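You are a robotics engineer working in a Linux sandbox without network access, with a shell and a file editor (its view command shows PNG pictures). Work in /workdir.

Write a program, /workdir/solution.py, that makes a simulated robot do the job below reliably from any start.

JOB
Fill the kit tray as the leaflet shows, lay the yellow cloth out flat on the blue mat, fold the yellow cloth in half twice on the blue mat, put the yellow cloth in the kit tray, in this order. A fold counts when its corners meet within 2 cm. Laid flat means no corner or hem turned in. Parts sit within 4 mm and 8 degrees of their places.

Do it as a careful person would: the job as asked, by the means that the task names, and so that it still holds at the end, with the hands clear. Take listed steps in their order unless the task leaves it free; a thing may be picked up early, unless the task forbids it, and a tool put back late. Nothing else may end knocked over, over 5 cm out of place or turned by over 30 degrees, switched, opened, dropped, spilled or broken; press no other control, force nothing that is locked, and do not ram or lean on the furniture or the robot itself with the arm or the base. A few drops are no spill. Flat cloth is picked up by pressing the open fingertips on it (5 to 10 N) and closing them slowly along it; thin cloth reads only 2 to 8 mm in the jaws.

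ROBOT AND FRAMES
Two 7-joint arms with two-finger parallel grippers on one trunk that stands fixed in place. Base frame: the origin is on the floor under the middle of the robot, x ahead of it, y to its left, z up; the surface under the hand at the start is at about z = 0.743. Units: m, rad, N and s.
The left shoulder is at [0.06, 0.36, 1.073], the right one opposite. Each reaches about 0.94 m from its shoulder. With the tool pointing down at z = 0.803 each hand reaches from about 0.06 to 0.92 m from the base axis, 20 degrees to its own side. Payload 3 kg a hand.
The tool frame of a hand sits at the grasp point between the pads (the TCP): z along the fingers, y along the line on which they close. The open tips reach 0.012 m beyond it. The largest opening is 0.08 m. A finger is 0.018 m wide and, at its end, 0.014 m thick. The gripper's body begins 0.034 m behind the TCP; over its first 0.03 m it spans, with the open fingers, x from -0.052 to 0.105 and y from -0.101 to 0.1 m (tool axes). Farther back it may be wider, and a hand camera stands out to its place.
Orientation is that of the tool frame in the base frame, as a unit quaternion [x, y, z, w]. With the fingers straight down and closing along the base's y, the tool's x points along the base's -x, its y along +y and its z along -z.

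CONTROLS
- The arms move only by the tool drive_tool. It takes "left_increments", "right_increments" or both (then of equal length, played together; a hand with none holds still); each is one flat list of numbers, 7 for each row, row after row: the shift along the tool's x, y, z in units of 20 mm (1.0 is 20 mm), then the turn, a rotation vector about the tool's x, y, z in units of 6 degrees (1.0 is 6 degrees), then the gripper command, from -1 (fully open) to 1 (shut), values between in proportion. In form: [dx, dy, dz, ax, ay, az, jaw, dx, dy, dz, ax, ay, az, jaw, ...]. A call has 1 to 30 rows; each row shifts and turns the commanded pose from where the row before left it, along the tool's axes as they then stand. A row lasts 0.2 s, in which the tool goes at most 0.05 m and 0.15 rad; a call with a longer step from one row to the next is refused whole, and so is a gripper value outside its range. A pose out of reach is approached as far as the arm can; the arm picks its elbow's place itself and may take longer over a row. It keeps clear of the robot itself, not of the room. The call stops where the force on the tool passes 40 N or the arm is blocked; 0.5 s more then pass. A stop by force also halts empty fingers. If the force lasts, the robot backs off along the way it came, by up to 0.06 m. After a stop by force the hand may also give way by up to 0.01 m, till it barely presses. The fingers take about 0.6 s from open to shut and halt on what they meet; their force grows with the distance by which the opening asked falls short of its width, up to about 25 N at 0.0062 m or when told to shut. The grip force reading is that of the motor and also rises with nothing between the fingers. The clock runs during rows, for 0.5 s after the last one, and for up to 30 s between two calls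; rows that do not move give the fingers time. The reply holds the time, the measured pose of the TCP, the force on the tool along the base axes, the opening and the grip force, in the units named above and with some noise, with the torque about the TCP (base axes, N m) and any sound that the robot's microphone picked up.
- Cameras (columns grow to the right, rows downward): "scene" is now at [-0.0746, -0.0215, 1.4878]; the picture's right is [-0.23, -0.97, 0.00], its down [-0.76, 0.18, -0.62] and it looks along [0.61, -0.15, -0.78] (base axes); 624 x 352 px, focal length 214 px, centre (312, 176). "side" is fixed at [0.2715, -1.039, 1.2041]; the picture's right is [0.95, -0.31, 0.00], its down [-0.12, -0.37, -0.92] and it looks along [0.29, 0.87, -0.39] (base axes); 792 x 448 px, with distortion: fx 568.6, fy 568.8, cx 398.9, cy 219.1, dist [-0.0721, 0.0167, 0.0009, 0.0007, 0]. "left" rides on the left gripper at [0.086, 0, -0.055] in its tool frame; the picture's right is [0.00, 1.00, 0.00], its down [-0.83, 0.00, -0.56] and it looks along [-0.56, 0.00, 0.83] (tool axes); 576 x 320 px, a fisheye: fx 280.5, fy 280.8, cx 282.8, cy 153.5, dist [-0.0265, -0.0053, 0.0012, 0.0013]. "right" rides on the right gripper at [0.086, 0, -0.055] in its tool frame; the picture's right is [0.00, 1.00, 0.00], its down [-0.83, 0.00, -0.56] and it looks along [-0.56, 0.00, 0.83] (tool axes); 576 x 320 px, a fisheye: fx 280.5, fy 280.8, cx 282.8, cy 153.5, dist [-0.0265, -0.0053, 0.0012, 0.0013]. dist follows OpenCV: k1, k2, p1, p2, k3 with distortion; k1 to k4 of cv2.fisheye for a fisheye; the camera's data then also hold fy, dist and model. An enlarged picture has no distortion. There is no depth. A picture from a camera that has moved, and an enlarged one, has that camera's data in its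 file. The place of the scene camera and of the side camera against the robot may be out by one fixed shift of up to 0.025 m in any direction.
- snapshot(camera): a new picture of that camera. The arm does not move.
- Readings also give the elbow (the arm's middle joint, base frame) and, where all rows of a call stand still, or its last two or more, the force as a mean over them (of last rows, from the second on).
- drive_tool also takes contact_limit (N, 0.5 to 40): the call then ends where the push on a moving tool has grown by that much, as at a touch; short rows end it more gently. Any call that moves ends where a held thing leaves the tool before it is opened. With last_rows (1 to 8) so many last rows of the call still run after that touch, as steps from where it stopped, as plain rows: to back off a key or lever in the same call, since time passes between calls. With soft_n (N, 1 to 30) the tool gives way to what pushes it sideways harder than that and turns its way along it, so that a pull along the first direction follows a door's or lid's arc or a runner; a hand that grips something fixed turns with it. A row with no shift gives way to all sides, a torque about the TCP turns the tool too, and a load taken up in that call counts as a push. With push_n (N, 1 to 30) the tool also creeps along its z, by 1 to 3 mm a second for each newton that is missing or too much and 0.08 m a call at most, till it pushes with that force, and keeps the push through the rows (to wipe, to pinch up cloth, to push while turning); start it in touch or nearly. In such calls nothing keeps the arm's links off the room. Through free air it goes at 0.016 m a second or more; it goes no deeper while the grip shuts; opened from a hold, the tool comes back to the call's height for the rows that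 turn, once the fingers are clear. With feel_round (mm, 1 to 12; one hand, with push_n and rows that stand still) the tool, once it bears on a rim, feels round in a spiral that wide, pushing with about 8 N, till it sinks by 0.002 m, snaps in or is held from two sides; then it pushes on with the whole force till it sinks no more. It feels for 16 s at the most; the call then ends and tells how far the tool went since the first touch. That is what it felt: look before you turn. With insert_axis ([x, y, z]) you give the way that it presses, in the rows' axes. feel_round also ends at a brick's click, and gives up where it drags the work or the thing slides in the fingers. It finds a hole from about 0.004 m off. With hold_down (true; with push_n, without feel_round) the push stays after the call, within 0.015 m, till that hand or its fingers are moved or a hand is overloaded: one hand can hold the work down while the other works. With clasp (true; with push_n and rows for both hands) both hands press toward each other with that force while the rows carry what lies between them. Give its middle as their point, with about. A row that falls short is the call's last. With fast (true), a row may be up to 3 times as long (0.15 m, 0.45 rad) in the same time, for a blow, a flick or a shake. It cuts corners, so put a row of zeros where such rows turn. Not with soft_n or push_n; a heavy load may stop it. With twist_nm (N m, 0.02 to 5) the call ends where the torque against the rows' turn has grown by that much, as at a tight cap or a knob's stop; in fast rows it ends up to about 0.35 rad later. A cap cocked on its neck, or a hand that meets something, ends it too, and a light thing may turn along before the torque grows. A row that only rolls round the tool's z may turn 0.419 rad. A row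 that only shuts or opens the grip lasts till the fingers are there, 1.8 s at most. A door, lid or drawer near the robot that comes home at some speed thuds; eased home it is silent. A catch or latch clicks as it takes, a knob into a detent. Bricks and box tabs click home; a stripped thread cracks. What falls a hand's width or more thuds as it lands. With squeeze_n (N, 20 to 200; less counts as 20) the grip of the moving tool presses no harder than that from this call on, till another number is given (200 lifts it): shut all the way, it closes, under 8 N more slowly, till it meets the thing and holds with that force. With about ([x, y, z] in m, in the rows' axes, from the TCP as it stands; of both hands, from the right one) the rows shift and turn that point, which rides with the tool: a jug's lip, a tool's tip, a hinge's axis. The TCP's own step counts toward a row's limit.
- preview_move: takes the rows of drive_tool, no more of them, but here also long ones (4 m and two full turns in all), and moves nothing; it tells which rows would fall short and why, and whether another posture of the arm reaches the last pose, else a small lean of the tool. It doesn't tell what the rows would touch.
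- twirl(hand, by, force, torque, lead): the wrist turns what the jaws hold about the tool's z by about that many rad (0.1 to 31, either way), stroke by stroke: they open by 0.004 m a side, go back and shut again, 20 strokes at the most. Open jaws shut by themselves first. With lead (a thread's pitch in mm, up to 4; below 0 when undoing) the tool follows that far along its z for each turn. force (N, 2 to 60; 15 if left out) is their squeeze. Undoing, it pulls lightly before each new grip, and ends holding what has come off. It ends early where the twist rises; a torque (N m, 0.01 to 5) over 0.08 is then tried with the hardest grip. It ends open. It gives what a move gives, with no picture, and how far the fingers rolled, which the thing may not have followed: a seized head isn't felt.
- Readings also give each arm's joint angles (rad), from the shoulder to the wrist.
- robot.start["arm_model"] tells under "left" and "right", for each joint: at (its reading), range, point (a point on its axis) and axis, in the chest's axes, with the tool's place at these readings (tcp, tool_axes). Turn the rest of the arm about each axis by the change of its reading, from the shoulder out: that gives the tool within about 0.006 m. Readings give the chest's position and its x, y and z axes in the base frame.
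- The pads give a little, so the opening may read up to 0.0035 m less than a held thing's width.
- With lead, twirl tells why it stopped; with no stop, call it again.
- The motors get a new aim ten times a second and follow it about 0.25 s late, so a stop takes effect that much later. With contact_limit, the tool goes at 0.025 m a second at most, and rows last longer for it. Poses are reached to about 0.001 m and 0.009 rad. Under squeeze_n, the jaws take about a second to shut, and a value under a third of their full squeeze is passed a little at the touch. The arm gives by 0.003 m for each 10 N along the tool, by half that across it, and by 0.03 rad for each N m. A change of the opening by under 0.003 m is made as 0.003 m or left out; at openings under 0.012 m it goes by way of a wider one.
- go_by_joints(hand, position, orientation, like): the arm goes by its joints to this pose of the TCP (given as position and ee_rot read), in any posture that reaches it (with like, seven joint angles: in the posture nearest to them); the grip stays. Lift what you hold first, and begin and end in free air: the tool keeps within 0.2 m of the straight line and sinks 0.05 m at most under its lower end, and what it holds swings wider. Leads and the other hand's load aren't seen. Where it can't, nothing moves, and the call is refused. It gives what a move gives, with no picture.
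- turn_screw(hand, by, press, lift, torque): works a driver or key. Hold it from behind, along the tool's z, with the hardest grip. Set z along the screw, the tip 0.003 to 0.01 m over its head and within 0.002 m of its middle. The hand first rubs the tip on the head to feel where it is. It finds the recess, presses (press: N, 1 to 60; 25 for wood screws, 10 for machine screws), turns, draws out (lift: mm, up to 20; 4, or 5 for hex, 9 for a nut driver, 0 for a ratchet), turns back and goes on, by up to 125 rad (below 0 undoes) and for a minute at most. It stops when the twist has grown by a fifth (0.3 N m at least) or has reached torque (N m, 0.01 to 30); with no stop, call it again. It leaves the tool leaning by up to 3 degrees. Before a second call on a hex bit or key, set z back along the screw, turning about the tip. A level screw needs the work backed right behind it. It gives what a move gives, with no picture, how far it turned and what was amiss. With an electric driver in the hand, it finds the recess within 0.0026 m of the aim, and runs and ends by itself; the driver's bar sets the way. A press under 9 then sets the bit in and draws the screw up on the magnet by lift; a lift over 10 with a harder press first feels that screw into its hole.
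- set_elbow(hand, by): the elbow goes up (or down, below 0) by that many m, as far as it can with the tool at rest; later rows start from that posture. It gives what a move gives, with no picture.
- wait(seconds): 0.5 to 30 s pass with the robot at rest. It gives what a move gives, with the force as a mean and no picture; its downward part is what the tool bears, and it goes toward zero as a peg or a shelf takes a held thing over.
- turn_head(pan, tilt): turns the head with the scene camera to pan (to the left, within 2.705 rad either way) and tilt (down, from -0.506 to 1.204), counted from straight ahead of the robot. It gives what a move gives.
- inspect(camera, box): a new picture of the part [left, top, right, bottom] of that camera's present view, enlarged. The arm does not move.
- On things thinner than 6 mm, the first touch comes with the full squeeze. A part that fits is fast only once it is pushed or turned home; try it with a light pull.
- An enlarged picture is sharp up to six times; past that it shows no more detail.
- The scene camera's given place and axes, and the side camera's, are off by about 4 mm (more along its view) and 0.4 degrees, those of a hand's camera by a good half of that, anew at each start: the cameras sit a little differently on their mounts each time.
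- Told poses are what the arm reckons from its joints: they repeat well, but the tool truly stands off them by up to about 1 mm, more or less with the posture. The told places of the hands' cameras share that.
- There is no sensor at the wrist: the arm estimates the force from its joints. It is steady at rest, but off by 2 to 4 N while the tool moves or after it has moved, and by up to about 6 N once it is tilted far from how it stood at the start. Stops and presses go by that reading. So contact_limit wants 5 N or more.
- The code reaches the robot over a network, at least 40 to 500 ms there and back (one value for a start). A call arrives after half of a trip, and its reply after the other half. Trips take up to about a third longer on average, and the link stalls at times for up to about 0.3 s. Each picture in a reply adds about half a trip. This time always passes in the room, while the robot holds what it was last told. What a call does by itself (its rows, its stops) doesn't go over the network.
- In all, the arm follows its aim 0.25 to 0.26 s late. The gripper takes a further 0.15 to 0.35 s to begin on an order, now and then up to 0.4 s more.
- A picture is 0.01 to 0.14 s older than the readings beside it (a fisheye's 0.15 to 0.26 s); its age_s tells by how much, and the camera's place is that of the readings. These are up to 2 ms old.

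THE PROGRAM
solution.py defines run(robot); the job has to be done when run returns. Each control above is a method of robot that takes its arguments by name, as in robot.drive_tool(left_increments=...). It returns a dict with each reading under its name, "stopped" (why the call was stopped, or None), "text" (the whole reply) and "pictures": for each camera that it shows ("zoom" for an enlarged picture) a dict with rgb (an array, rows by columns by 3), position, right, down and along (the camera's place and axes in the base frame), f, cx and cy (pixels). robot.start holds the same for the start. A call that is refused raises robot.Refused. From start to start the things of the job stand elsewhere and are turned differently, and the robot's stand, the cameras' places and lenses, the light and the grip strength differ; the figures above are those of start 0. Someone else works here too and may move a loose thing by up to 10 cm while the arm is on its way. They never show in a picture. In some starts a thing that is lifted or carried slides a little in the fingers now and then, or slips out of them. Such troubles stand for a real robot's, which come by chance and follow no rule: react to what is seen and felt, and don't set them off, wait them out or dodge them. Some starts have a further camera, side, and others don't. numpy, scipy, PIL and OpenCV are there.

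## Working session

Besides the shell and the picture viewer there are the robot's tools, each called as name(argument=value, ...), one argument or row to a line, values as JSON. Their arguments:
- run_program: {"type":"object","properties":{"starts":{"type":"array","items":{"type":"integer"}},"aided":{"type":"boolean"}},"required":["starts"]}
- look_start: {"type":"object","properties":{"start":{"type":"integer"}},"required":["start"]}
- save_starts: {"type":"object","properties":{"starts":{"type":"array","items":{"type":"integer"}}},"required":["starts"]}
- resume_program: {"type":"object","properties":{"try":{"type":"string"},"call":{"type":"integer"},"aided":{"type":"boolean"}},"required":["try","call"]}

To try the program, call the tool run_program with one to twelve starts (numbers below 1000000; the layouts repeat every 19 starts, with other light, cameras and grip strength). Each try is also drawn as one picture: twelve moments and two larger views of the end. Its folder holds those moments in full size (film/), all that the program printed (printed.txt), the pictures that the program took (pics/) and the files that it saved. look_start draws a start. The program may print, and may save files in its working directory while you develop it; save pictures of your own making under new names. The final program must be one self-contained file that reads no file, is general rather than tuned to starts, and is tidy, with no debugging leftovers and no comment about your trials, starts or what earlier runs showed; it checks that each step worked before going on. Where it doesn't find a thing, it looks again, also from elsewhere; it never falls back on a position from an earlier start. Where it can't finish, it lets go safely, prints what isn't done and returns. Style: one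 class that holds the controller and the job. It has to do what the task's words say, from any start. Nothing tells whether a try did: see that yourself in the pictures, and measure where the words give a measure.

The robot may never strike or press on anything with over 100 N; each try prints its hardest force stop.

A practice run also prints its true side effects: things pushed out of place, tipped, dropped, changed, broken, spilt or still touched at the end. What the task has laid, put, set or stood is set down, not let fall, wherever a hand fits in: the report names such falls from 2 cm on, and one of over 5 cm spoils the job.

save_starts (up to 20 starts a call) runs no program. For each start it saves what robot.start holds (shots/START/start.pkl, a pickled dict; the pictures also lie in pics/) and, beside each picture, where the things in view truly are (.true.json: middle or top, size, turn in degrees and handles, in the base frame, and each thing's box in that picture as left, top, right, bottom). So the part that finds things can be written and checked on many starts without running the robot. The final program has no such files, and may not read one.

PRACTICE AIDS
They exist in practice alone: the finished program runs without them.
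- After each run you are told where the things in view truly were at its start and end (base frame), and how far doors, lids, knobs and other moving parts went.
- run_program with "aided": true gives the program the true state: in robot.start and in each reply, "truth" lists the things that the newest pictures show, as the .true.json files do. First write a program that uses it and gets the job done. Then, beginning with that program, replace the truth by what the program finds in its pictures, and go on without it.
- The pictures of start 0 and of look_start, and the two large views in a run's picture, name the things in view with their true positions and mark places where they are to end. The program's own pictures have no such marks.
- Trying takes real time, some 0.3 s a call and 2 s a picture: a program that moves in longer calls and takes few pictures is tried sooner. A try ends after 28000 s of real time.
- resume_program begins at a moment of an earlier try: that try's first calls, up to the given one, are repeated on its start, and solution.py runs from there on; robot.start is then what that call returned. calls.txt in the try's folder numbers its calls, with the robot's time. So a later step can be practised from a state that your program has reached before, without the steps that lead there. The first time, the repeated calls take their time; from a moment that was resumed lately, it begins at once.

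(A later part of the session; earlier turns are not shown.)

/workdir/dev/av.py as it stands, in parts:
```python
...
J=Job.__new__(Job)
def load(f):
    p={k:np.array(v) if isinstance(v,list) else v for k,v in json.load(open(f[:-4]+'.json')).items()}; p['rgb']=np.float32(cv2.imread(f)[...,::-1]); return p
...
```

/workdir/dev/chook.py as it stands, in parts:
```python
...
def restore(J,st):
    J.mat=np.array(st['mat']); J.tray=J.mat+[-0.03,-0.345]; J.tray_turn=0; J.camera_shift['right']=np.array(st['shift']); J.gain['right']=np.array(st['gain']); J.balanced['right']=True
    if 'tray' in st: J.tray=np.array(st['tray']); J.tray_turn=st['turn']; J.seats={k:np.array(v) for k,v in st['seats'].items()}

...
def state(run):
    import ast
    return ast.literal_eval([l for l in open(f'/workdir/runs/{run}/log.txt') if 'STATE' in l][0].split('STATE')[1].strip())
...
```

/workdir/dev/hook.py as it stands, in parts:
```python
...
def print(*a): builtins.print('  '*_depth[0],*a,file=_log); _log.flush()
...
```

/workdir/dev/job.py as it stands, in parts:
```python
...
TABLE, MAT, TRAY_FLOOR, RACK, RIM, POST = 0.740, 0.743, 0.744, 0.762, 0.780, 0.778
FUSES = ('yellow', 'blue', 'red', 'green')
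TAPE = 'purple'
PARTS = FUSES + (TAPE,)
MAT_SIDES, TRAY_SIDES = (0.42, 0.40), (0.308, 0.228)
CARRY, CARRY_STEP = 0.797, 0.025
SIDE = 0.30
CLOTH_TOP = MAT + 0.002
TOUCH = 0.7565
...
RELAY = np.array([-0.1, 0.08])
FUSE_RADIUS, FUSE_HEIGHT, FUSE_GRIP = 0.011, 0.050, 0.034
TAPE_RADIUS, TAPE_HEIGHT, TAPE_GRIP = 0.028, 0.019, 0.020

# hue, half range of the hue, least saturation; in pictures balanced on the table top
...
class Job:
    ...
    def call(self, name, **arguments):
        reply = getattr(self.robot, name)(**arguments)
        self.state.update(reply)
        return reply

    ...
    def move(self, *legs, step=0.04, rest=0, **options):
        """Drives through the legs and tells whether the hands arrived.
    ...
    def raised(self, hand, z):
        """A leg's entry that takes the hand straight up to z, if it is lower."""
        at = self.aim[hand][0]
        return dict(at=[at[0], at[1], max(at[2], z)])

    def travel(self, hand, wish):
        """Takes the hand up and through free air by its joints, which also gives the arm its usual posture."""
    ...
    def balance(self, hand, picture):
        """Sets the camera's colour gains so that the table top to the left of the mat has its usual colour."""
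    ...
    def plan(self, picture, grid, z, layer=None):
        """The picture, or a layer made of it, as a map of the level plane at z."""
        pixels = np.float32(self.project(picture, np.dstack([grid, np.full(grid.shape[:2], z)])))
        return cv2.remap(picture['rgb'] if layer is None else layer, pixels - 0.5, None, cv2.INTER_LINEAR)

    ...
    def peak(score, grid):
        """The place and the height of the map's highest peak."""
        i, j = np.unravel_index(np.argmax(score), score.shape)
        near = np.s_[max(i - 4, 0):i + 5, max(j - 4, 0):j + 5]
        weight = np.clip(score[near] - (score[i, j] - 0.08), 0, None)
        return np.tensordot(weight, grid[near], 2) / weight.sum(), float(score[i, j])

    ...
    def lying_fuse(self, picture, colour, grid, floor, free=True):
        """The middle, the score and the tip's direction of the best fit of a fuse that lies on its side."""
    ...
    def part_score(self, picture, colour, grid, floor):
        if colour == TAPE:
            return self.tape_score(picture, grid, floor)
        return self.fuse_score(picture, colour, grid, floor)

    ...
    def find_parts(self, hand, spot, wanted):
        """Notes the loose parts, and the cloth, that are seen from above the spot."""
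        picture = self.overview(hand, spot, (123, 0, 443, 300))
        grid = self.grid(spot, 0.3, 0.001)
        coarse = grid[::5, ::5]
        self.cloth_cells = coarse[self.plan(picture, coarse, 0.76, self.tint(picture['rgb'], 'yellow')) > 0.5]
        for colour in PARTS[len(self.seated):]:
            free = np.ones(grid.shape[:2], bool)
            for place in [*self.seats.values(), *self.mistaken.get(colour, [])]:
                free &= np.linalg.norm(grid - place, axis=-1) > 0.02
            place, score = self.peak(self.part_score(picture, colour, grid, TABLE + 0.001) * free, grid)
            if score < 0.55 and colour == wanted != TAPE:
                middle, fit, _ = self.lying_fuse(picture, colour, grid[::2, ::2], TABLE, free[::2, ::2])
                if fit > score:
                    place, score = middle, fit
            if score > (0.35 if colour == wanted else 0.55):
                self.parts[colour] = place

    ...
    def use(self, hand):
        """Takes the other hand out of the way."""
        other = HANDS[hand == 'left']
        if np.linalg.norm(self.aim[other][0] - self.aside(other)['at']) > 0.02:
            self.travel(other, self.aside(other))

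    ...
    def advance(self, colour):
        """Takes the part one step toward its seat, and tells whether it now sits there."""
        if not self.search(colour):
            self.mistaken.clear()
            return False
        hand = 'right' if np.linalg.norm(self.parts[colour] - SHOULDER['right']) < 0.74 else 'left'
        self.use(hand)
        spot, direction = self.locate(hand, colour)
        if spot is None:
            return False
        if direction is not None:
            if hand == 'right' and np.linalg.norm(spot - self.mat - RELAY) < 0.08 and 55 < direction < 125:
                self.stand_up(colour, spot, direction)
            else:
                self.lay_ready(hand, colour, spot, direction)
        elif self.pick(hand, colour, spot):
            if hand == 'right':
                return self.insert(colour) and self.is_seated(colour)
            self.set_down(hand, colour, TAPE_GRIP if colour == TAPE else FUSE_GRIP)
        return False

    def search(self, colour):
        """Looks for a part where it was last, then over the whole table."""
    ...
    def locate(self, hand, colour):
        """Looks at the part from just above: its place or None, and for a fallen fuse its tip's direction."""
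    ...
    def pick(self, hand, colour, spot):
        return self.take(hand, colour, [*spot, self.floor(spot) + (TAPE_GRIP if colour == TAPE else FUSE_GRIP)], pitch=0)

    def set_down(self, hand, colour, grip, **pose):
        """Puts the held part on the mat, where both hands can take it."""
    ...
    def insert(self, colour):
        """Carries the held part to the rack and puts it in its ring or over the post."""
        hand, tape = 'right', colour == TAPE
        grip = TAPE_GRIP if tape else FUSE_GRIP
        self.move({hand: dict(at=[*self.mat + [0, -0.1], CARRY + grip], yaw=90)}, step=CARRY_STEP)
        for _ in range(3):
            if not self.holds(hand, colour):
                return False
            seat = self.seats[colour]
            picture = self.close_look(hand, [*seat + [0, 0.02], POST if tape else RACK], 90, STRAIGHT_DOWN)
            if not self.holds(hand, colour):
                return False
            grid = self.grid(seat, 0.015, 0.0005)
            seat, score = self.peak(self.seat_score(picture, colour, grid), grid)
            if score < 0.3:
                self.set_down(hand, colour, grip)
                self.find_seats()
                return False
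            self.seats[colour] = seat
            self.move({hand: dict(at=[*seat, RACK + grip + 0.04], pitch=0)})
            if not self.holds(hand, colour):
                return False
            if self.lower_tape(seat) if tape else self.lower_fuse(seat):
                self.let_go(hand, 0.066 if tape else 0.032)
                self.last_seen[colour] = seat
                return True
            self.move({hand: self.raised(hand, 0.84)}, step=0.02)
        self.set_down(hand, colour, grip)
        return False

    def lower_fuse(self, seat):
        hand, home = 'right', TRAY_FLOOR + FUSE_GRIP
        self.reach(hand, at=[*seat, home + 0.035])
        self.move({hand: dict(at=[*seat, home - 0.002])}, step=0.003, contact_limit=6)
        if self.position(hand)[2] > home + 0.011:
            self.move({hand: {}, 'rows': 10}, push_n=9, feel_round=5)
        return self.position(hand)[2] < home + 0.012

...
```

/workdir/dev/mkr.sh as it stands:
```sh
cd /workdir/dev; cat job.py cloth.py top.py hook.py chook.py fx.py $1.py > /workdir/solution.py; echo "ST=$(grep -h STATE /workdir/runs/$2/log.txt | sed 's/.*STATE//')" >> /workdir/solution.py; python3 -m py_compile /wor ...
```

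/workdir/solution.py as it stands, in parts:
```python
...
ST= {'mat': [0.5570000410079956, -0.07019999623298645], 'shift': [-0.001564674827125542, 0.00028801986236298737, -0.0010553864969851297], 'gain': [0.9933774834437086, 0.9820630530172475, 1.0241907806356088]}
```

View /workdir/dev/m.png

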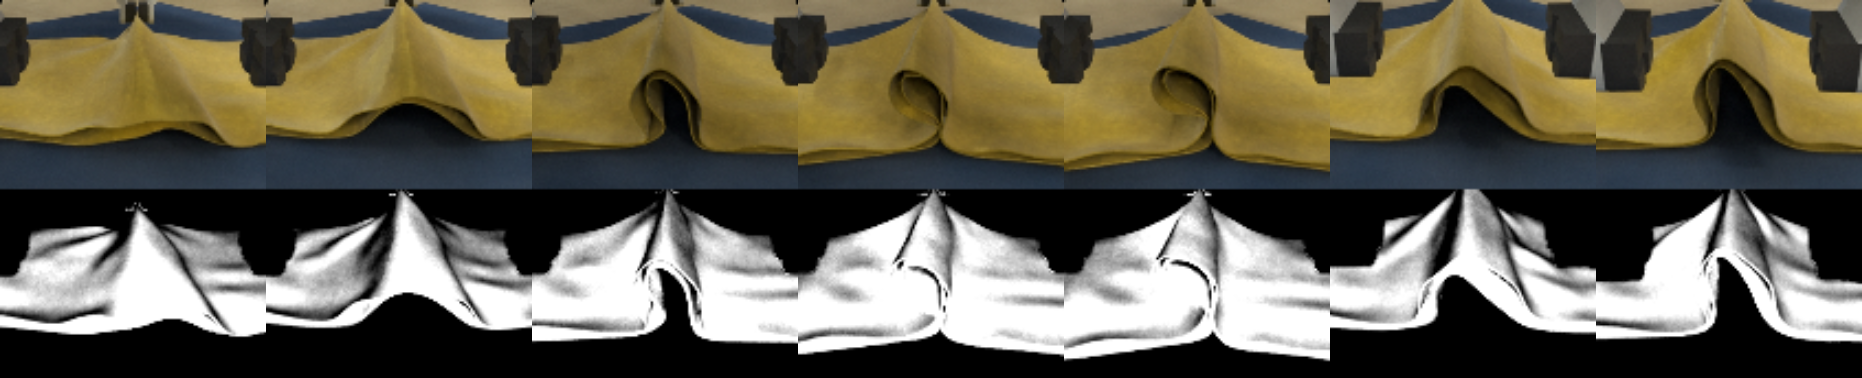

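```bash
cd /workdir/runs; for s in 71 74 68 70 73; do echo "== $s $(grep STATE 128_start$s/log.txt | cut -c1-70)"; grep -n -B3 -E 'passed its|blocked' 128_start$s/log.txt | cut -c1-250 | head -50; done
```

```text
== 71  STATE {'mat': [0.46109992265701294, -0.11900000274181366], 'shift': [
105- missing [ 5. 11. -9. 15.] sides [227. 238. 272. 277.] [378. 335.]
106- hems {0: 0.225, 1: 0.214, 2: 0.265, 3: 0.291}
107- turn_over arr(524, 2) 3 t=514 c=251
108:   ~ 253 {'push_n': 7} stopped in row 12 (right hand): the force on the tool passed its limit at 4 l[0.3943, -0.0413, 0.756] F[-0.1, 1.2, 0.2] w0.0271 r[0.4262, -0.2701, 0.7565] F[0.1, 0.5, 1.0] w0.0268
--
114- missing [18.  4. 14.  7.] sides [258. 287. 279. 278.] [373. 406.]
115- unroll arr(562, 2) 0 t=556 c=267
116-   ~ 270 {'push_n': 6}  r[0.357, -0.2346, 0.7579] F[0.1, 0.1, 0.4] w0.0
117:   ~ 271 {} stopped in row 1 (right hand): the force on the tool passed its limit at 40 r[0.3577, -0.2344, 0.7573] F[1.1, 0.9, 5.5] w0.0
--
123- missing [19.  3. 12.  7.] sides [260. 285. 284. 278.] [377. 405.]
124- hems {0: 0.259, 1: 0.267, 2: 0.275, 3: 0.286}
125- turn_over arr(564, 2) 3 t=598 c=285
126:   ~ 287 {'push_n': 7} stopped in row 8 (right hand): the force on the tool passed its limit at 40 l[0.35, 0.0079, 0.7562] F[0.5, 0.6, -0.5] w0.042 r[0.368, -0.2277, 0.7563] F[-0.2, 1.4, 1.0] w0.0408
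--
136- missing [ 5. 17.  1.  6.] sides [261. 287. 290. 288.] [417. 378.]
137- hems {0: 0.26, 1: 0.261, 2: 0.278, 3: 0.298}
138- turn_over arr(571, 2) 3 t=656 c=308
139:   ~ 310 {'push_n': 7} stopped in row 7 (right hand): the force on the tool passed its limit at 40 l[0.3529, -0.0129, 0.7562] F[-0.4, 0.7, -1.2] w0.0449 r[0.3662, -0.2534, 0.7562] F[0.5, 1.3, -1.2] w0.0449
--
158- missing [18.  1.  6.  3.] sides [278. 292. 289. 276.] [388. 415.]
159- hems {0: 0.272, 1: 0.268, 2: 0.278, 3: 0.291}
160- turn_over arr(576, 2) 3 t=750 c=351
161:   ~ 353 {'push_n': 7} stopped in row 9 (right hand): the force on the tool passed its limit at 40 l[0.3528, 0.0044, 0.7558] F[-0.2, -0.3, 2.7] w0.0374 r[0.3603, -0.2289, 0.7566] F[0.0, -0.1, -1.1] w0.0378
--
171- missing [ 3. 15.  2.  3.] sides [276. 282. 292. 294.] [416. 392.]
172- hems {0: 0.272, 1: 0.265, 2: 0.279, 3: 0.299}
173- turn_over arr(578, 2) 3 t=812 c=375
174:   ~ 377 {'push_n': 7} stopped in row 11 (right hand): the force on the tool passed its limit at 4 l[0.3624, -0.0014, 0.7559] F[-1.2, 1.0, 2.8] w0.0309 r[0.3641, -0.2479, 0.7565] F[-0.2, 0.3, 0.6] w0.034
--
188- missing [15.  0. 12.  5.] sides [281. 289. 285. 283.] [391. 413.]
189- hems {0: 0.276, 1: 0.268, 2: 0.277, 3: 0.295}
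190- turn_over arr(578, 2) 3 t=898 c=408
191:   ~ 410 {'push_n': 7} stopped in row 10 (right hand): the force on the tool passed its limit at 4 l[0.3662, 0.0158, 0.7561] F[0.2, 0.2, -1.1] w0.0336 r[0.3685, -0.2231, 0.7564] F[-0.5, 0.7, -0.7] w0.0338
--
201- missing [ 3. 17. -2.  6.] sides [278. 276. 290. 289.] [415. 386.]
202- hems {0: 0.271, 1: 0.26, 2: 0.278, 3: 0.299}
203- turn_over arr(576, 2) 3 t=958 c=432
204:   ~ 434 {'push_n': 7} stopped in row 9 (right hand): the force on the tool passed its limit at 40 l[0.3622, -0.0158, 0.756] F[0.4, 1.3, 0.3] w0.0376 r[0.3658, -0.258, 0.7573] F[1.6, 0.9, 1.5] w0.0385
--
222- missing [12.  3.  5.  5.] sides [280. 292. 287. 282.] [396. 411.]
223- hems {0: 0.277, 1: 0.268, 2: 0.277, 3: 0.295}
224- turn_over arr(577, 2) 3 t=1049 c=474
225:   ~ 476 {'push_n': 7} stopped in row 9 (right hand): the force on the tool passed its limit at 40 l[0.357, 0.0135, 0.7561] F[0.0, 0.0, 2.0] w0.0382 r[0.3581, -0.2232, 0.7571] F[1.1, -0.7, 0.3] w0.0408
--
248-   ~ 522 {'push_n': 9}  l[0.5238, -0.0751, 0.7567] F[-1.5, 3.5, 9.8] w0.0169
249-   jam [0.0061]
250-   pinch -> True [0.0036]
251:   ~ 527 {} stopped in row 10 (left hand): the arm was blocked (arm near the other arm) l[0.5242, -0.0765, 0.7962] F[0.0, -0.4, -2.0] w0.0036 r[0.4409, -0.1805, 0.8106] F[0.8, 0.6, -1.2] w0.036
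== 74  STATE {'mat': [0.45979994535446167, -0.1201000064611435], 'shift': [0
95- hems {1: 0.206, 3: 0.279}
96- unfold arr(407, 2) t=482 c=230
97-   ~ 232 {'push_n': 9}  l[0.4475, 0.3944, 0.7541] F[-2.8, -3.5, 2.0] w0.0123
98:   ~ 233 {} stopped in row 6 (left hand): the force on the tool passed its limit at 40  l[0.4475, 0.3944, 0.7549] F[0.0, -2.0, -0.1] w0.002
--
147- missing [ -2.  17. -19.  18.] sides [282. 236. 245. 274.] [384. 348.]
148- hems {0: 0.276, 1: 0.222, 2: 0.235, 3: 0.287}
149- turn_over arr(539, 2) 3 t=814 c=362
150:   ~ 364 {'push_n': 7} stopped in row 10 (right hand): the force on the tool passed its limit at 4 l[0.4056, 0.0024, 0.7559] F[-1.8, -0.9, 0.3] w0.0335 r[0.3767, -0.2251, 0.7566] F[0.4, -0.1, 2.0] w0.0318
--
155- VIEW 20 tu3 c=378 area 0.925 (0.94, [276, 289, 280, 269, 397, 391], 0.769) j3 0.016 0.225
156- missing [4. 5. 5. 7.] sides [287. 276. 287. 271.] [390. 402.]
157- smooth arr(568, 2) -1 t=856 c=378
158:   ~ 380 {'push_n': 6} stopped in row 4 (right hand): the force on the tool passed its limit at 40 l[0.3624, 0.0087, 0.7568] F[-1.4, -3.1, -1.3] w0.0 r[0.3759, -0.2351, 0.7568] F[0.4, -0.4, -0.6] w0.0
--
164- missing [5. 5. 4. 5.] sides [290. 291. 281. 282.] [397. 411.]
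165- hems {0: 0.278, 1: 0.268, 2: 0.278, 3: 0.295}
166- turn_over arr(579, 2) 3 t=894 c=396
167:   ~ 398 {'push_n': 7} stopped in row 14 (right hand): the force on the tool passed its limit at 4 l[0.3856, 0.0044, 0.7564] F[-0.9, -0.4, 0.6] w0.0192 r[0.401, -0.2326, 0.7564] F[-0.6, 0.1, 2.2] w0.0195
--
172- VIEW 23 tu3 c=412 area 0.914 (0.94, [293, 290, 290, 281, 421, 395], 0.754) j3 0.021 0.19
173- missing [ 1.  3. -8.  1.] sides [290. 280. 290. 292.] [418. 395.]
174- smooth arr(581, 2) -1 t=938 c=412
175:   ~ 414 {'push_n': 6} stopped in row 4 (right hand): the force on the tool passed its limit at 40 l[0.3792, -0.0037, 0.7569] F[-1.8, -2.5, 0.5] w0.0 r[0.3724, -0.2584, 0.757] F[0.9, -1.0, 0.5] w0.0
== 68  STATE {'mat': [0.5591999888420105, -0.11959999799728394], 'shift': [0
104- missing [ 0. -3. -5.  7.] sides [266. 233. 267. 283.] [378. 362.]
105- hems {0: 0.264, 1: 0.22, 2: 0.262, 3: 0.295}
106- turn_over arr(535, 2) 3 t=432 c=218
107:   ~ 220 {'push_n': 7} stopped in row 10 (right hand): the force on the tool passed its limit at 4 l[0.4525, -0.0141, 0.7565] F[-1.3, -2.5, 1.3] w0.0326 r[0.4659, -0.2503, 0.7559] F[0.5, 2.9, 0.3] w0.033
== 70  STATE {'mat': [0.5617000460624695, -0.06889998912811279], 'shift': [-
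226-   pinch -> True [0.0017]
227-   VIEW 24 sm1 c=483 area 0.274 (0.31, [118, 209, 209, 108, 315, 26], 0.783) j3 0.351 0.585
228-   length 0.3226490141886644
229:   ~ 485 {'push_n': 9} stopped in row 7 (right hand): the force on the tool passed its limit at 40 r[0.5812, 0.1468, 0.7553] F[-0.5, -0.7, 2.2] w0.0398
== 73  STATE {'mat': [0.608799934387207, -0.019200026988983154], 'shift': [-
139- missing [11.  7. 22.  5.] sides [ 84. 283.  85. 249.] [284. 273.]
140- hems {1: 0.257, 3: 0.262}
141- unfold arr(369, 2) t=694 c=320
142:   ~ 322 {'push_n': 9} stopped in row 8 (left hand): the force on the tool passed its limit at 40  l[0.5183, 0.184, 0.7556] F[0.1, -0.2, 0.6] w0.0258
```

```bash
cd /workdir/runs; grep -v peak 128_start69/log.txt | cut -c1-220 | head -40
```

```text
 advance yellow t=26 c=16
   ~ 29 {'contact_limit': 9}  l[0.6561, 0.2027, 0.7732] F[0.1, -0.4, 2.5] w0.0441
   ~ 32 {} stopped in row 7 (left hand): the held thing left the tool; the commanded p l[0.5809, 0.0548, 0.8304] F[1.8, -1.3, 1.2] w0.0
  advance -> False
 advance yellow t=52 c=34
   ~ 45 {'contact_limit': 9}  r[0.3168, 0.3096, 0.7555] F[1.3, 0.3, 1.3] w0.0441
  advance -> False
 advance yellow t=81 c=48
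   SHORT {left:{at:[0.2569, 0.4172, 0.8927],yaw:81.15,pitch:0,roll:0,jaws:0.08}} [0.2916, 0.3836, 0.9639] [0.4505, -0.4497, 1.0798]
   SHORT {left:{at:[0.2352, 0.4707, 0.797],jaws:0.044,yaw:-60,pitch:0}} [0.2461, 0.4702, 0.8267] [0.4501, -0.4494, 1.08]
   SHORT {left:{at:[0.2352, 0.4707, 0.797],jaws:0.044,yaw:-60,pitch:0}} [0.2469, 0.4707, 0.8256] [0.45, -0.4497, 1.0799]
   SHORT {left:{at:[0.2352, 0.4707, 0.797],jaws:0.044,yaw:-60,pitch:0}} [0.248, 0.4708, 0.8247] [0.4501, -0.4497, 1.0799]
   SHORT {left:{at:(0.248,0.4708,0.86)}} [0.2485, 0.4714, 0.8349] [0.45, -0.4497, 1.0799]
  advance -> False
 advance yellow t=107 c=63
   SHORT {left:{at:[0.2591, 0.4931, 0.8927],yaw:87.51,pitch:0,roll:0,jaws:0.08}} [0.2749, 0.486, 0.9236] [0.4506, -0.4495, 1.08]
   ~ 73 {'contact_limit': 9}  l[0.2352, 0.5225, 0.7548] F[3.0, 0.8, 1.5] w0.0435
   SHORT {left:{at:(0.2349,0.5231,0.86)}} [0.236, 0.5238, 0.8027] [0.4499, -0.4499, 1.0803]
  advance -> False
 advance yellow t=132 c=76
   SHORT {left:{at:(0.236,0.5238,0.9),jaws:0.08}} [0.2365, 0.5243, 0.8035] [0.4501, -0.45, 1.0802]
   SHORT {left:{at:[0.2604, 0.4939, 0.8927],yaw:108.3,pitch:0,roll:0,jaws:0.08}} [0.2759, 0.4858, 0.9236] [0.4502, -0.45, 1.0802]
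   ~ 87 {'contact_limit': 9}  l[0.2354, 0.531, 0.755] F[1.5, -0.5, 1.8] w0.0456
   SHORT {left:{at:(0.2353,0.5313,0.86)}} [0.2358, 0.5319, 0.8111] [0.4502, -0.4497, 1.0801]
  advance -> False
 advance yellow t=163 c=90
   SHORT {left:{at:(0.2358,0.5319,0.9),jaws:0.08}} [0.2367, 0.5328, 0.8132] [0.4501, -0.45, 1.0802]
   SHORT {left:{at:[0.2594, 0.4929, 0.8927],yaw:87.42,pitch:0,roll:0,jaws:0.08}} [0.2754, 0.4845, 0.9237] [0.4503, -0.4499, 1.0802]
   ~ 100 {'contact_limit': 9}  l[0.2366, 0.5307, 0.7549] F[1.7, -0.3, 2.6] w0.0458
   SHORT {left:{at:(0.2363,0.531,0.86)}} [0.2367, 0.5315, 0.8111] [0.45, -0.4496, 1.0801]
  advance -> False
 advance yellow t=192 c=103
   SHORT {left:{at:(0.2367,0.5315,0.9),jaws:0.08}} [0.2378, 0.5324, 0.8135] [0.4501, -0.45, 1.08]
   SHORT {left:{at:[0.2593, 0.493, 0.8927],yaw:87.46,pitch:0,roll:0,jaws:0.08}} [0.275, 0.4868, 0.9243] [0.4502, -0.4499, 1.08]
   ~ 113 {'contact_limit': 9}  l[0.2362, 0.5306, 0.7553] F[1.4, 1.2, 1.9] w0.0456
   SHORT {left:{at:(0.2363,0.5314,0.86)}} [0.2365, 0.5311, 0.8112] [0.45, -0.4499, 1.0801]
  advance -> False
 advance yellow t=221 c=116
   SHORT {left:{at:(0.2365,0.5311,0.9),jaws:0.08}} [0.2364, 0.532, 0.8132] [0.45, -0.4501, 1.08]
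   SHORT {left:{at:[0.2605, 0.4939, 0.8927],yaw:87.45,pitch:0,roll:0,jaws:0.08}} [0.276, 0.4871, 0.9224] [0.4501, -0.45, 1.0801]
```

```bash
cd /workdir/runs; ls 128_start71 | head -30; grep -n -i "force" 128_start71/*.txt | grep -v log.txt | head -5; sed -n '251,256p' 128_start71/calls.txt | cut -c1-300; head -60 128_start69/log.txt | cut -c1-150 | sed -n '18,50p'; sed -n '30,48p' 128_start69/calls.txt | cut -c1-120; ls 128_start69/pics | head -40
```

```text
c01.pkl
c02.pkl
c03.pkl
c04.pkl
c05.pkl
c06.pkl
c07.pkl
c08.pkl
c09.pkl
c10.pkl
calls.txt
film
film.png
log.txt
o01.pkl
o02.pkl
o03.pkl
o04.pkl
o05.pkl
o06.pkl
o07.pkl
o08.pkl
o09.pkl
o10.pkl
o11.pkl
o12.pkl
o13.pkl
o14.pkl
o15.pkl
o16.pkl
251 513.8 s inspect
252 519.0 s drive_tool
253 521.9 s drive_tool
254 528.7 s drive_tool
255 531.6 s drive_tool
256 533.2 s drive_tool
   ~ 32 {} stopped in row 7 (left hand): the held thing left the tool; the commanded p l[0.5809, 0.0548, 0.8304] F[1.8, -1.3, 1.2] w0.0
  advance -> False
 advance yellow t=52 c=34
   peak ([0.3656, 0.2761],0.4876)
   peak ([0.3612, 0.2757],1.092)
   peak ([0.7023, -0.1717],0.578)
   peak ([0.558, 0.1964],0.7776)
   peak ([0.6847, 0.3018],0.5529)
   peak ([0.4794, 0.2267],0.776)
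   peak ([0.3106, 0.2522],0.3939)
   peak ([0.3177, 0.3102],1.026)
   peak ([0.3163, 0.2353],0.4706)
   ~ 45 {'contact_limit': 9}  r[0.3168, 0.3096, 0.7555] F[1.3, 0.3, 1.3] w0.0441
  advance -> False
 advance yellow t=81 c=48
   peak ([0.2603, 0.4467],0.3898)
   peak ([0.26, 0.4374],0.9856)
   peak ([0.4406, 0.4048],0.7591)
   peak ([0.5594, 0.1988],0.7409)
   peak ([0.052, 0.0116],0)
   peak ([0.4822, 0.2291],0.8031)
   SHORT {left:{at:[0.2569, 0.4172, 0.8927],yaw:81.15,pitch:0,roll:0,jaws:0.08}} [0.2916, 0.3836, 0.9639] [0.4505, -0.4497, 1.0798]
   peak ([0.2163, 0.3915],0.374)
   peak ([0.2352, 0.4707],0.8503)
   peak ([0.2339, 0.4634],0.3963)
   SHORT {left:{at:[0.2352, 0.4707, 0.797],jaws:0.044,yaw:-60,pitch:0}} [0.2461, 0.4702, 0.8267] [0.4501, -0.4494, 1.08]
   SHORT {left:{at:[0.2352, 0.4707, 0.797],jaws:0.044,yaw:-60,pitch:0}} [0.2469, 0.4707, 0.8256] [0.45, -0.4497, 1.0799]
   SHORT {left:{at:[0.2352, 0.4707, 0.797],jaws:0.044,yaw:-60,pitch:0}} [0.248, 0.4708, 0.8247] [0.4501, -0.4497, 1.0799]
   SHORT {left:{at:(0.248,0.4708,0.86)}} [0.2485, 0.4714, 0.8349] [0.45, -0.4497, 1.0799]
  advance -> False
 advance yellow t=107 c=63
   peak ([0.2596, 0.1929],0.3565)
   peak ([0.26, 0.5135],1.077)
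30 46.8 s drive_tool
31 48.1 s drive_tool
32 49.9 s drive_tool
33 51.5 s drive_tool
34 52.5 s drive_tool
35 53.3 s drive_tool
36 55.5 s go_by_joints
37 58.5 s go_by_joints
38 59.3 s drive_tool
39 59.4 s inspect
40 66.6 s drive_tool
41 66.7 s inspect
42 68.6 s drive_tool
43 68.7 s inspect
44 74.0 s drive_tool
45 76.4 s drive_tool
46 78.0 s drive_tool
47 79.3 s drive_tool
48 81.2 s drive_tool
000_left.json
000_left.png
000_right.json
000_right.png
000_scene.json
000_scene.png
000_side.json
000_side.png
004_right.json
004_right.png
008_right.json
008_right.png
012_right.json
012_right.png
013_zoom.json
013_zoom.png
016_zoom.json
016_zoom.png
020_zoom.json
020_zoom.png
026_zoom.json
026_zoom.png
029_zoom.json
029_zoom.png
031_zoom.json
031_zoom.png
049_zoom.json
049_zoom.png
052_zoom.json
052_zoom.png
054_zoom.json
054_zoom.png
068_zoom.json
068_zoom.png
071_zoom.json
071_zoom.png
073_zoom.json
073_zoom.png
084_zoom.json
084_zoom.png
```

```bash
cd /workdir/dev; cat > lf.py <<'E'
exec(open('av.py').read().split('ims=[]')[0])
p=load('/workdir/runs/128_start69/pics/049_zoom.png'); J.mat=np.array([0.66,-0.07]); J.gain={'left':np.ones(3)}; J.balanced={}
J.balance('left',p)
grid=J.grid((0.58,0.055),0.3,0.001); free=grid[...,0]>0.66-0.235
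print(J.peak(J.part_score(p,'yellow',grid,TABLE)*free,grid), J.lying_fuse(p,'yellow',grid[::2,::2],TABLE,free[::2,::2]))
im=np.uint8(np.clip(J.plan(p,grid,TABLE),0,255))[::-1,::-1,::-1]
a=cv2.imread('/workdir/runs/128_start69/pics/052_zoom.png'); b=cv2.imread('/workdir/runs/128_start69/pics/054_zoom.png')
cv2.imwrite('m.png',np.hstack([im,cv2.resize(a,(601,601)),cv2.resize(b,(601,601))]))
E
python3 lf.py
```

```text
(array([0.57908484, 0.18527329]), 0.4498215913772583) (array([0.58147166, 0.18845367]), 1.0500271320343018, 230)
```

View /workdir/dev/m.png

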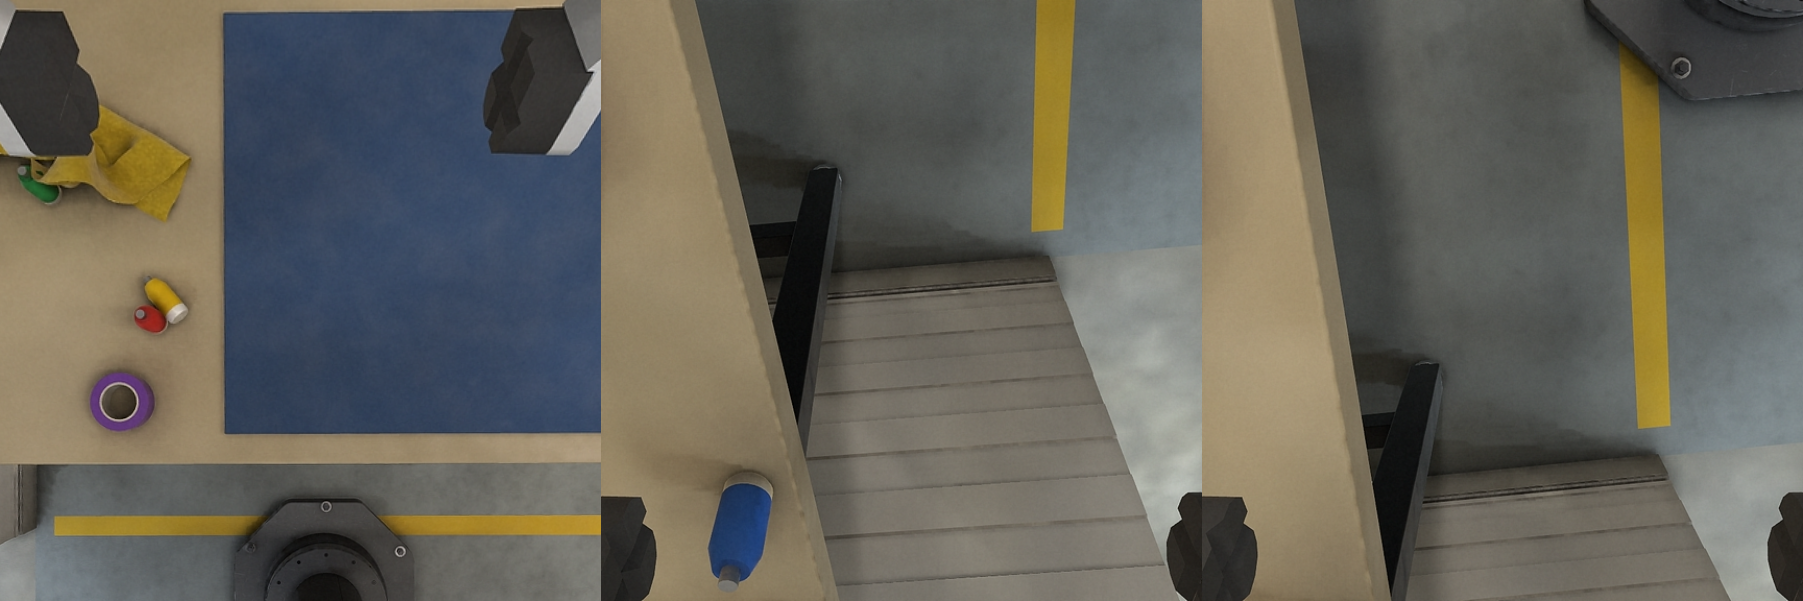

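```bash
cd /workdir/dev; python3 - <<'E'
s=open('job.py').read()
s=s.replace("""            free = np.ones(grid.shape[:2], bool)
            for place in [*self.seats""","""            free = grid[..., 0] > self.mat[0] - TABLE_EDGE
            for place in [*self.seats""")
s=s.replace("MAT_SIDES, TRAY_SIDES = (0.42, 0.40), (0.308, 0.228)\n","MAT_SIDES, TRAY_SIDES = (0.42, 0.40), (0.308, 0.228)\nTABLE_EDGE = 0.24\n")
s=s.replace("""        if direction is not None:
            if hand == 'right' and np.linalg.norm(spot - self.mat - RELAY) < 0.08 and 55 < direction < 125:
""","""        if direction is not None:
            neighbours = [other for other, place in self.parts.items() if np.linalg.norm(place - spot) < 0.045]
            if neighbours:
                self.parts[colour] = spot
                self.put_aside(hand, neighbours[0])
            elif hand == 'right' and np.linalg.norm(spot - self.mat - RELAY) < 0.08 and 55 < direction < 125:
""")
s=s.replace("""            self.set_down(hand, colour, TAPE_GRIP if colour == TAPE else FUSE_GRIP)
        return False

""","""            self.set_down(hand, colour, GRIP[colour])
        return False

    def put_aside(self, hand, colour):
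        """Takes a part that stands in the way to the mat."""
        spot, direction = self.locate(hand, colour)
        if spot is not None and direction is None and self.pick(hand, colour, spot):
            self.set_down(hand, colour, GRIP[colour])

""")
s=s.replace("TAPE_RADIUS, TAPE_HEIGHT, TAPE_GRIP = 0.028, 0.019, 0.020\n","TAPE_RADIUS, TAPE_HEIGHT = 0.028, 0.019\nGRIP = {**dict.fromkeys(FUSES, 0.034), TAPE: 0.020}\n")
s=s.replace("FUSE_RADIUS, FUSE_HEIGHT, FUSE_GRIP = 0.011, 0.050, 0.034","FUSE_RADIUS, FUSE_HEIGHT = 0.011, 0.050")
s=s.replace("(TAPE_GRIP if colour == TAPE else FUSE_GRIP)","GRIP[colour]")
s=s.replace("""        hand, tape = 'right', colour == TAPE
        grip = TAPE_GRIP if tape else FUSE_GRIP
""","""        hand, tape, grip = 'right', colour == TAPE, GRIP[colour]
""")
s=s.replace("TRAY_FLOOR + FUSE_GRIP","TRAY_FLOOR + GRIP[FUSES[0]]")
open('job.py','w').write(s)
E
grep -n "_GRIP" job.py cloth.py top.py chook.py
cp y.py d4.py; cat >> d4.py <<'E'
def dev(J):
    restore(J,ST); J.use('right')
    J.travel('right',dict(at=[0.4,-0.23,0.9],yaw=90,pitch=0,jaws=0.0))
    for x,y,el in ((0.36,-0.23,0),(0.36,-0.23,0),(0.36,-0.23,-0.05),(0.42,-0.23,0)):
        if el: J.move({'right':J.raised('right',0.83)}); J.call('set_elbow',hand='right',by=el)
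        if x>0.4: J.travel('right',dict(at=[0.42,-0.23,0.9],yaw=90,pitch=0,jaws=0.0))
        J.move({'right':dict(at=[x,y,TOUCH+0.012],yaw=90,pitch=0)},dict({'right':dict(at=[x,y,TOUCH+0.0025])},step=0.004))
        r=J.move({'right':{},'rows':14},push_n=7); print('RES',x,y,el,r,J.state['right_joint angles'],J.state['right_position'],J.state['right_contact_force'],J.state['stopped'])
    print('RES',[j['range'] for j in J.robot.start['arm_model']['right']['joints']] if 'arm_model' in J.robot.start else '')
E
sh mkr.sh d4 104_start51
```

```text
job.py:38:FUSE_RADIUS, FUSE_HEIGHT, FUSE_GRIP = 0.011, 0.050, 0.034
job.py:39:TAPE_RADIUS, TAPE_HEIGHT, TAPE_GRIP = 0.028, 0.019, 0.020
job.py:477:            self.set_down(hand, colour, TAPE_GRIP if colour == TAPE else FUSE_GRIP)
job.py:562:        return self.take(hand, colour, [*spot, self.floor(spot) + (TAPE_GRIP if colour == TAPE else FUSE_GRIP)], pitch=0)
job.py:590:        grip = TAPE_GRIP if tape else FUSE_GRIP
job.py:618:        hand, home = 'right', TRAY_FLOOR + FUSE_GRIP
  File "<stdin>", line 18
    ""","""            self.set_down(hand, colour, GRIP[colour])
        ^^^^^^^^^^^^^^^^^^^^^^^^^^^^^^^^^^^^^^^^^^^^^^^^^^^^^^^^
SyntaxError: invalid syntax. Perhaps you forgot a comma?
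```

resume_program(
  try="111_start51",
  call=137,
  aided=true,
)

```text
start 51: the program ran to its end; ended at 370 s after 14 calls; force stops 1, the hardest at 40 N; side effects: none; picture: runs/132_start51/film.png
truly, at the start (base frame, m): green service fuse middle [0.515, 0.286, 0.765], turned -145.0 degrees; red service fuse middle [0.492, 0.34, 0.765], turned 35.0 degrees; blue service fuse middle [0.385, 0.276, 0.765], turned 121.0 degrees; yellow service fuse middle [0.453, 0.168, 0.765], turned 53.0 degrees; purple tape roll middle [0.441, 0.429, 0.749], turned -129.0 degrees; yellow cloth middle [0.649, 0.293, 0.757], its own corners [[0.666, 0.39, 0.741], [0.646, 0.3, 0.741], [0.603, 0.157, 0.741], [0.578, 0.321, 0.742]], 26% lying open; blue mat top [0.56, -0.07, 0.743], turned -90.0 degrees; kit tray top [0.49, -0.415, 0.744], turned -90.0 degrees
truly, at the end (base frame, m): green service fuse middle [0.558, 0.608, 0.765], turned 135.0 degrees; red service fuse middle [0.502, 0.61, 0.765], turned -20.0 degrees; blue service fuse middle [0.439, 0.609, 0.765], turned 46.0 degrees; yellow service fuse middle [0.381, 0.609, 0.765], turned -16.0 degrees; purple tape roll middle [0.627, 0.608, 0.749], turned 131.0 degrees; yellow cloth middle [0.553, -0.078, 0.745], its own corners [[0.628, -0.225, 0.744], [0.395, -0.044, 0.755], [0.396, -0.038, 0.744], [0.627, -0.221, 0.744]], 52% lying open; blue mat top [0.56, -0.07, 0.743], turned -90.0 degrees; kit tray top [0.49, -0.415, 0.744], turned -90.0 degrees; kit tray middle [0.53, -0.415, 0.76], turned -90.0 degrees
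EXC  for j in J.robot.start['arm_model']['right']['joints']] if 'arm_model' in J.robot.start else '')
                                     ~~~~~~~~~~~~~~~~~~~~~~~~~~~~~~~~~~~^^^^^^^^^^
KeyError: 'joints'
```

```bash
cd /workdir; cat runs/132*/log.txt | cut -c1-400
```

```text
 ~ 4 {'push_n': 7}  r[0.359, -0.2291, 0.7553] F[-2.9, -0.3, 7.1] w0.0
 RES 0.36 -0.23 0 True [0.532, 0.319, 0.054, 2.836, 0.723, -0.021, -1.709] [0.359, -0.2291, 0.7553] [-2.9, -0.3, 7.1] None
 ~ 6 {'push_n': 7}  r[0.3602, -0.2304, 0.7551] F[-2.9, 0.5, 6.0] w0.0
 RES 0.36 -0.23 0 True [0.527, 0.319, 0.052, 2.834, 0.714, -0.019, -1.707] [0.3602, -0.2304, 0.7551] [-2.9, 0.5, 6.0] None
 ~ 10 {'push_n': 7} stopped in row 4 (right hand): the force on the tool passed its limit at 40 r[0.3595, -0.2303, 0.7554] F[-0.5, -0.1, 0.2] w0.01
 RES 0.36 -0.23 -0.05 False [2.419, -0.52, -2.346, 2.724, -1.478, 0.365, -0.096] [0.3595, -0.2303, 0.7554] [-0.5, -0.1, 0.2] stopped in row 4 (right hand): the force on the tool passed its limit at 40 N (the readings are from after the stop); the commanded pose is now the measured one
 ~ 14 {'push_n': 7}  r[0.4199, -0.2302, 0.7553] F[-3.4, -2.9, 9.0] w0.0
 RES 0.42 -0.23 0 True [0.386, 0.358, -0.017, 2.719, 0.091, 0.065, -1.297] [0.4199, -0.2302, 0.7553] [-3.4, -2.9, 9.0] None
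 Traceback (most recent call last):
  File "solution.py", line 1271, in run
    try: dev(J)
         ~~~^^^
  File "solution.py", line 1410, in dev
    print('RES',[j['range'] for j in J.robot.start['arm_model']['right']['joints']] if 'arm_model' in J.robot.start else '')
                                     ~~~~~~~~~~~~~~~~~~~~~~~~~~~~~~~~~~~^^^^^^^^^^
KeyError: 'joints'

 end t 370.2 calls 14 real 16
```

```bash
cd /workdir/dev; cat > ed.py <<'E'
s=open('job.py').read()
def rep(a,b):
    global s
    assert a in s,a
    s=s.replace(a,b)
rep("            free = np.ones(grid.shape[:2], bool)\n","            free = grid[..., 0] > self.mat[0] - TABLE_EDGE\n")
rep("MAT_SIDES, TRAY_SIDES = (0.42, 0.40), (0.308, 0.228)\n","MAT_SIDES, TRAY_SIDES = (0.42, 0.40), (0.308, 0.228)\nTABLE_EDGE = 0.24\n")
rep("""        if direction is not None:
            if hand == 'right' and np.linalg.norm(spot - self.mat - RELAY) < 0.08 and 55 < direction < 125:
""","""        if direction is not None:
            neighbours = [other for other, place in self.parts.items() if np.linalg.norm(place - spot) < 0.045]
            if neighbours:
                self.parts[colour] = spot
                self.put_aside(hand, neighbours[0])
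            elif hand == 'right' and np.linalg.norm(spot - self.mat - RELAY) < 0.08 and 55 < direction < 125:
""")
rep("""            self.set_down(hand, colour, TAPE_GRIP if colour == TAPE else FUSE_GRIP)
        return False

""",'''            self.set_down(hand, colour, GRIP[colour])
        return False

    def put_aside(self, hand, colour):
        """Takes a part that stands in the way to the mat."""
        spot, direction = self.locate(hand, colour)
        if spot is not None and direction is None and self.pick(hand, colour, spot):
            self.set_down(hand, colour, GRIP[colour])

''')
rep("TAPE_RADIUS, TAPE_HEIGHT, TAPE_GRIP = 0.028, 0.019, 0.020\n","TAPE_RADIUS, TAPE_HEIGHT = 0.028, 0.019\nGRIP = {**dict.fromkeys(FUSES, FUSE_GRIP), TAPE: 0.020}\n")
rep("(TAPE_GRIP if colour == TAPE else FUSE_GRIP)","GRIP[colour]")
rep("""        hand, tape = 'right', colour == TAPE
        grip = TAPE_GRIP if tape else FUSE_GRIP
""","""        hand, tape, grip = 'right', colour == TAPE, GRIP[colour]
""")
open('job.py','w').write(s)
E
python3 ed.py; grep -n "_GRIP" job.py cloth.py top.py chook.py
python3 - <<'E'
import pickle,glob
f=glob.glob('/workdir/shots/*/start.pkl')[0]; a=pickle.load(open(f,'rb'))['arm_model']['right']; print(a if len(str(a))<2500 else str(a)[:2500])
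E
cp y.py d4.py; cat >> d4.py <<'E'
def dev(J):
    restore(J,ST); J.use('right')
    for pitch in (0,10,-10):
      for x,y,yaw in ((0.365,-0.228,94),(0.358,-0.223,88),(0.37,-0.25,96)):
        J.travel('right',dict(at=[0.5,-0.23,0.95],yaw=0,pitch=0,jaws=0.052)); z=TOUCH+0.0016*(pitch!=0)
        L=lambda x,r,**k:{'right':dict(at=[x,y,z+r],yaw=yaw,pitch=pitch,roll=-1.2,**k)}
        J.move(L(x,0.13),L(x,0.04),dict(L(x,0.012),step=0.015),dict(L(x,0.0025),step=0.004),step=0.05); a=J.state['right_joint angles']
        r=J.move({'right':{},'rows':5},dict(L(x+0.019,0.0025,jaws=0.014),rows=12),rest=2,push_n=7); print('RES',pitch,x,y,r,a,J.state['right_joint angles'],J.state['right_position'][2],J.state['right_contact_force'])
E
sh mkr.sh d4 104_start51
```

```text
job.py:39:FUSE_RADIUS, FUSE_HEIGHT, FUSE_GRIP = 0.011, 0.050, 0.034
job.py:41:GRIP = {**dict.fromkeys(FUSES, FUSE_GRIP), TAPE: 0.020}
job.py:629:        hand, home = 'right', TRAY_FLOOR + FUSE_GRIP
{'at': [0.55414, -0.01466, 0.07191, 2.24327, 0.00105, 0.91228, 0.62361], 'range': [[-2.86234, 2.86234], [-1.72788, 1.72788], [-2.86234, 2.86234], [0.10472, 3.03687], [-2.86234, 2.86234], [-0.57596, 3.12414], [-3.64774, 2.07694]], 'point': [[0.06, -0.36, 0.0], [0.06, -0.36, 0.0], [0.0561, -0.3624, 0.316], [0.1229, -0.3141, 0.3172], [0.4101, -0.1066, 0.1477], [0.4101, -0.1066, 0.1477], [0.4815, -0.055, 0.0408]], 'axis': [[0.0, 0.0, 1.0], [-0.5263, 0.8503, 0.0], [-0.0125, -0.0077, 0.9999], [-0.586, 0.8103, -0.0011], [0.6416, 0.4633, -0.6113], [-0.5855, 0.8107, -0.0002], [0.0007, 0.0002, -1.0]], 'slides': [False, False, False, False, False, False, False], 'tcp': [0.4816, -0.055, -0.0592], 'tool_axes': [[-1.0, -0.002, -0.0007], [-0.002, 1.0, 0.0002], [0.0007, 0.0002, -1.0]]}
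```

resume_program(
  try="111_start51",
  call=137,
  aided=true,
)

```text
start 51: the program ran to its end; ended at 447 s after 36 calls; force stops 9, the hardest at 45 N; side effects: none; picture: runs/133_start51/film.png
truly, at the start (base frame, m): green service fuse middle [0.515, 0.286, 0.765], turned -145.0 degrees; red service fuse middle [0.492, 0.34, 0.765], turned 35.0 degrees; blue service fuse middle [0.385, 0.276, 0.765], turned 121.0 degrees; yellow service fuse middle [0.453, 0.168, 0.765], turned 53.0 degrees; purple tape roll middle [0.441, 0.429, 0.749], turned -129.0 degrees; yellow cloth middle [0.649, 0.293, 0.757], its own corners [[0.666, 0.39, 0.741], [0.646, 0.3, 0.741], [0.603, 0.157, 0.741], [0.578, 0.321, 0.742]], 26% lying open; blue mat top [0.56, -0.07, 0.743], turned -90.0 degrees; kit tray top [0.49, -0.415, 0.744], turned -90.0 degrees
truly, at the end (base frame, m): green service fuse middle [0.558, 0.608, 0.765], turned 135.0 degrees; red service fuse middle [0.502, 0.61, 0.765], turned -20.0 degrees; blue service fuse middle [0.439, 0.609, 0.765], turned 46.0 degrees; yellow service fuse middle [0.381, 0.609, 0.765], turned -16.0 degrees; purple tape roll middle [0.627, 0.608, 0.749], turned 131.0 degrees; yellow cloth middle [0.553, -0.078, 0.745], its own corners [[0.628, -0.225, 0.744], [0.395, -0.044, 0.755], [0.396, -0.038, 0.744], [0.627, -0.221, 0.744]], 52% lying open; blue mat top [0.56, -0.07, 0.743], turned -90.0 degrees; kit tray top [0.49, -0.415, 0.744], turned -90.0 degrees; kit tray middle [0.53, -0.415, 0.76], turned -90.0 degrees
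```

```bash
cd /workdir; grep -E "RES|Err|stopped" runs/133*/log.txt | cut -c1-300
```

```text
 ~ 4 {'push_n': 7} stopped in row 4 (right hand): the force on the tool passed its limit at 40 r[0.3644, -0.2281, 0.7549] F[-0.6, -0.1, -1.1] w0.052
 RES 0 0.365 -0.228 False [0.433, 0.293, -0.01, 2.882, 0.03, -0.052, -1.25] [0.431, 0.316, -0.01, 2.876, 0.028, -0.068, -1.25] 0.7549 [-0.6, -0.1, -1.1]
 RES 0 0.358 -0.223 True [0.473, 0.298, -0.038, 2.89, -0.03, -0.068, -1.07] [0.456, 0.318, -0.037, 2.864, -0.045, -0.056, -1.077] 0.7548 [-32.5, 6.1, 5.8]
 ~ 9 {} stopped in row 2 (right hand): the force on the tool passed its limit at 45 r[0.3624, -0.2224, 0.755] F[-2.5, -0.2, -0.4] w0.025
 ~ 12 {'push_n': 7} stopped in row 11 (right hand): the force on the tool passed its limit at 4 r[0.3669, -0.2499, 0.757] F[1.1, 0.5, 1.6] w0.0425
 RES 0 0.37 -0.25 False [0.372, 0.297, 0.028, 2.885, 0.208, -0.061, -1.482] [0.368, 0.307, 0.033, 2.892, 0.206, -0.084, -1.473] 0.757 [1.1, 0.5, 1.6]
 ~ 16 {'push_n': 7} stopped in row 10 (right hand): the force on the tool passed its limit at 4 r[0.3684, -0.2271, 0.7563] F[-5.5, 1.4, -0.2] w0.0375
 RES 10 0.365 -0.228 False [0.867, 0.319, -0.276, 2.721, 1.552, 0.23, -2.571] [0.866, 0.346, -0.271, 2.7, 1.557, 0.227, -2.574] 0.7563 [-5.5, 1.4, -0.2]
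 ~ 20 {'push_n': 7} stopped in row 18 (right hand): the force on the tool passed its limit at 4 r[0.3639, -0.2211, 0.7575] F[-3.1, -2.8, -1.3] w0.03
 RES 10 0.358 -0.223 False [1.014, 0.337, -0.374, 2.719, 1.67, 0.243, -2.52] [1.002, 0.354, -0.372, 2.702, 1.625, 0.25, -2.478] 0.7575 [-3.1, -2.8, -1.3]
 ~ 24 {'push_n': 7} stopped in row 11 (right hand): the force on the tool passed its limit at 4 r[0.3683, -0.2489, 0.7572] F[-0.8, -0.3, -0.6] w0.0418
 RES 10 0.37 -0.25 False [0.843, 0.326, -0.312, 2.724, 1.55, 0.244, -2.665] [0.838, 0.335, -0.304, 2.719, 1.58, 0.246, -2.683] 0.7572 [-0.8, -0.3, -0.6]
 ~ 28 {'push_n': 7} stopped in row 16 (right hand): the force on the tool passed its limit at 4 r[0.3688, -0.2293, 0.7566] F[4.6, -5.2, 11.2] w0.033
 RES -10 0.365 -0.228 False [0.445, 0.284, -0.131, 2.775, -0.92, 0.175, -0.412] [0.408, 0.304, -0.094, 2.758, -0.873, 0.188, -0.469] 0.7566 [4.6, -5.2, 11.2]
 ~ 32 {'push_n': 7} stopped in row 12 (right hand): the force on the tool passed its limit at 4 r[0.3665, -0.2244, 0.7569] F[-0.8, -1.7, 4.5] w0.03
 RES -10 0.358 -0.223 False [0.41, 0.276, -0.075, 2.787, -0.883, 0.19, -0.332] [0.393, 0.302, -0.066, 2.761, -0.867, 0.19, -0.356] 0.7569 [-0.8, -1.7, 4.5]
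 ~ 36 {'push_n': 7} stopped in row 13 (right hand): the force on the tool passed its limit at 4 r[0.3708, -0.2523, 0.7569] F[-2.5, -0.6, 2.0] w0.0265
 RES -10 0.37 -0.25 False [0.332, 0.284, -0.106, 2.772, -1.051, 0.175, -0.408] [0.311, 0.298, -0.086, 2.765, -1.019, 0.182, -0.452] 0.7569 [-2.5, -0.6, 2.0]
```

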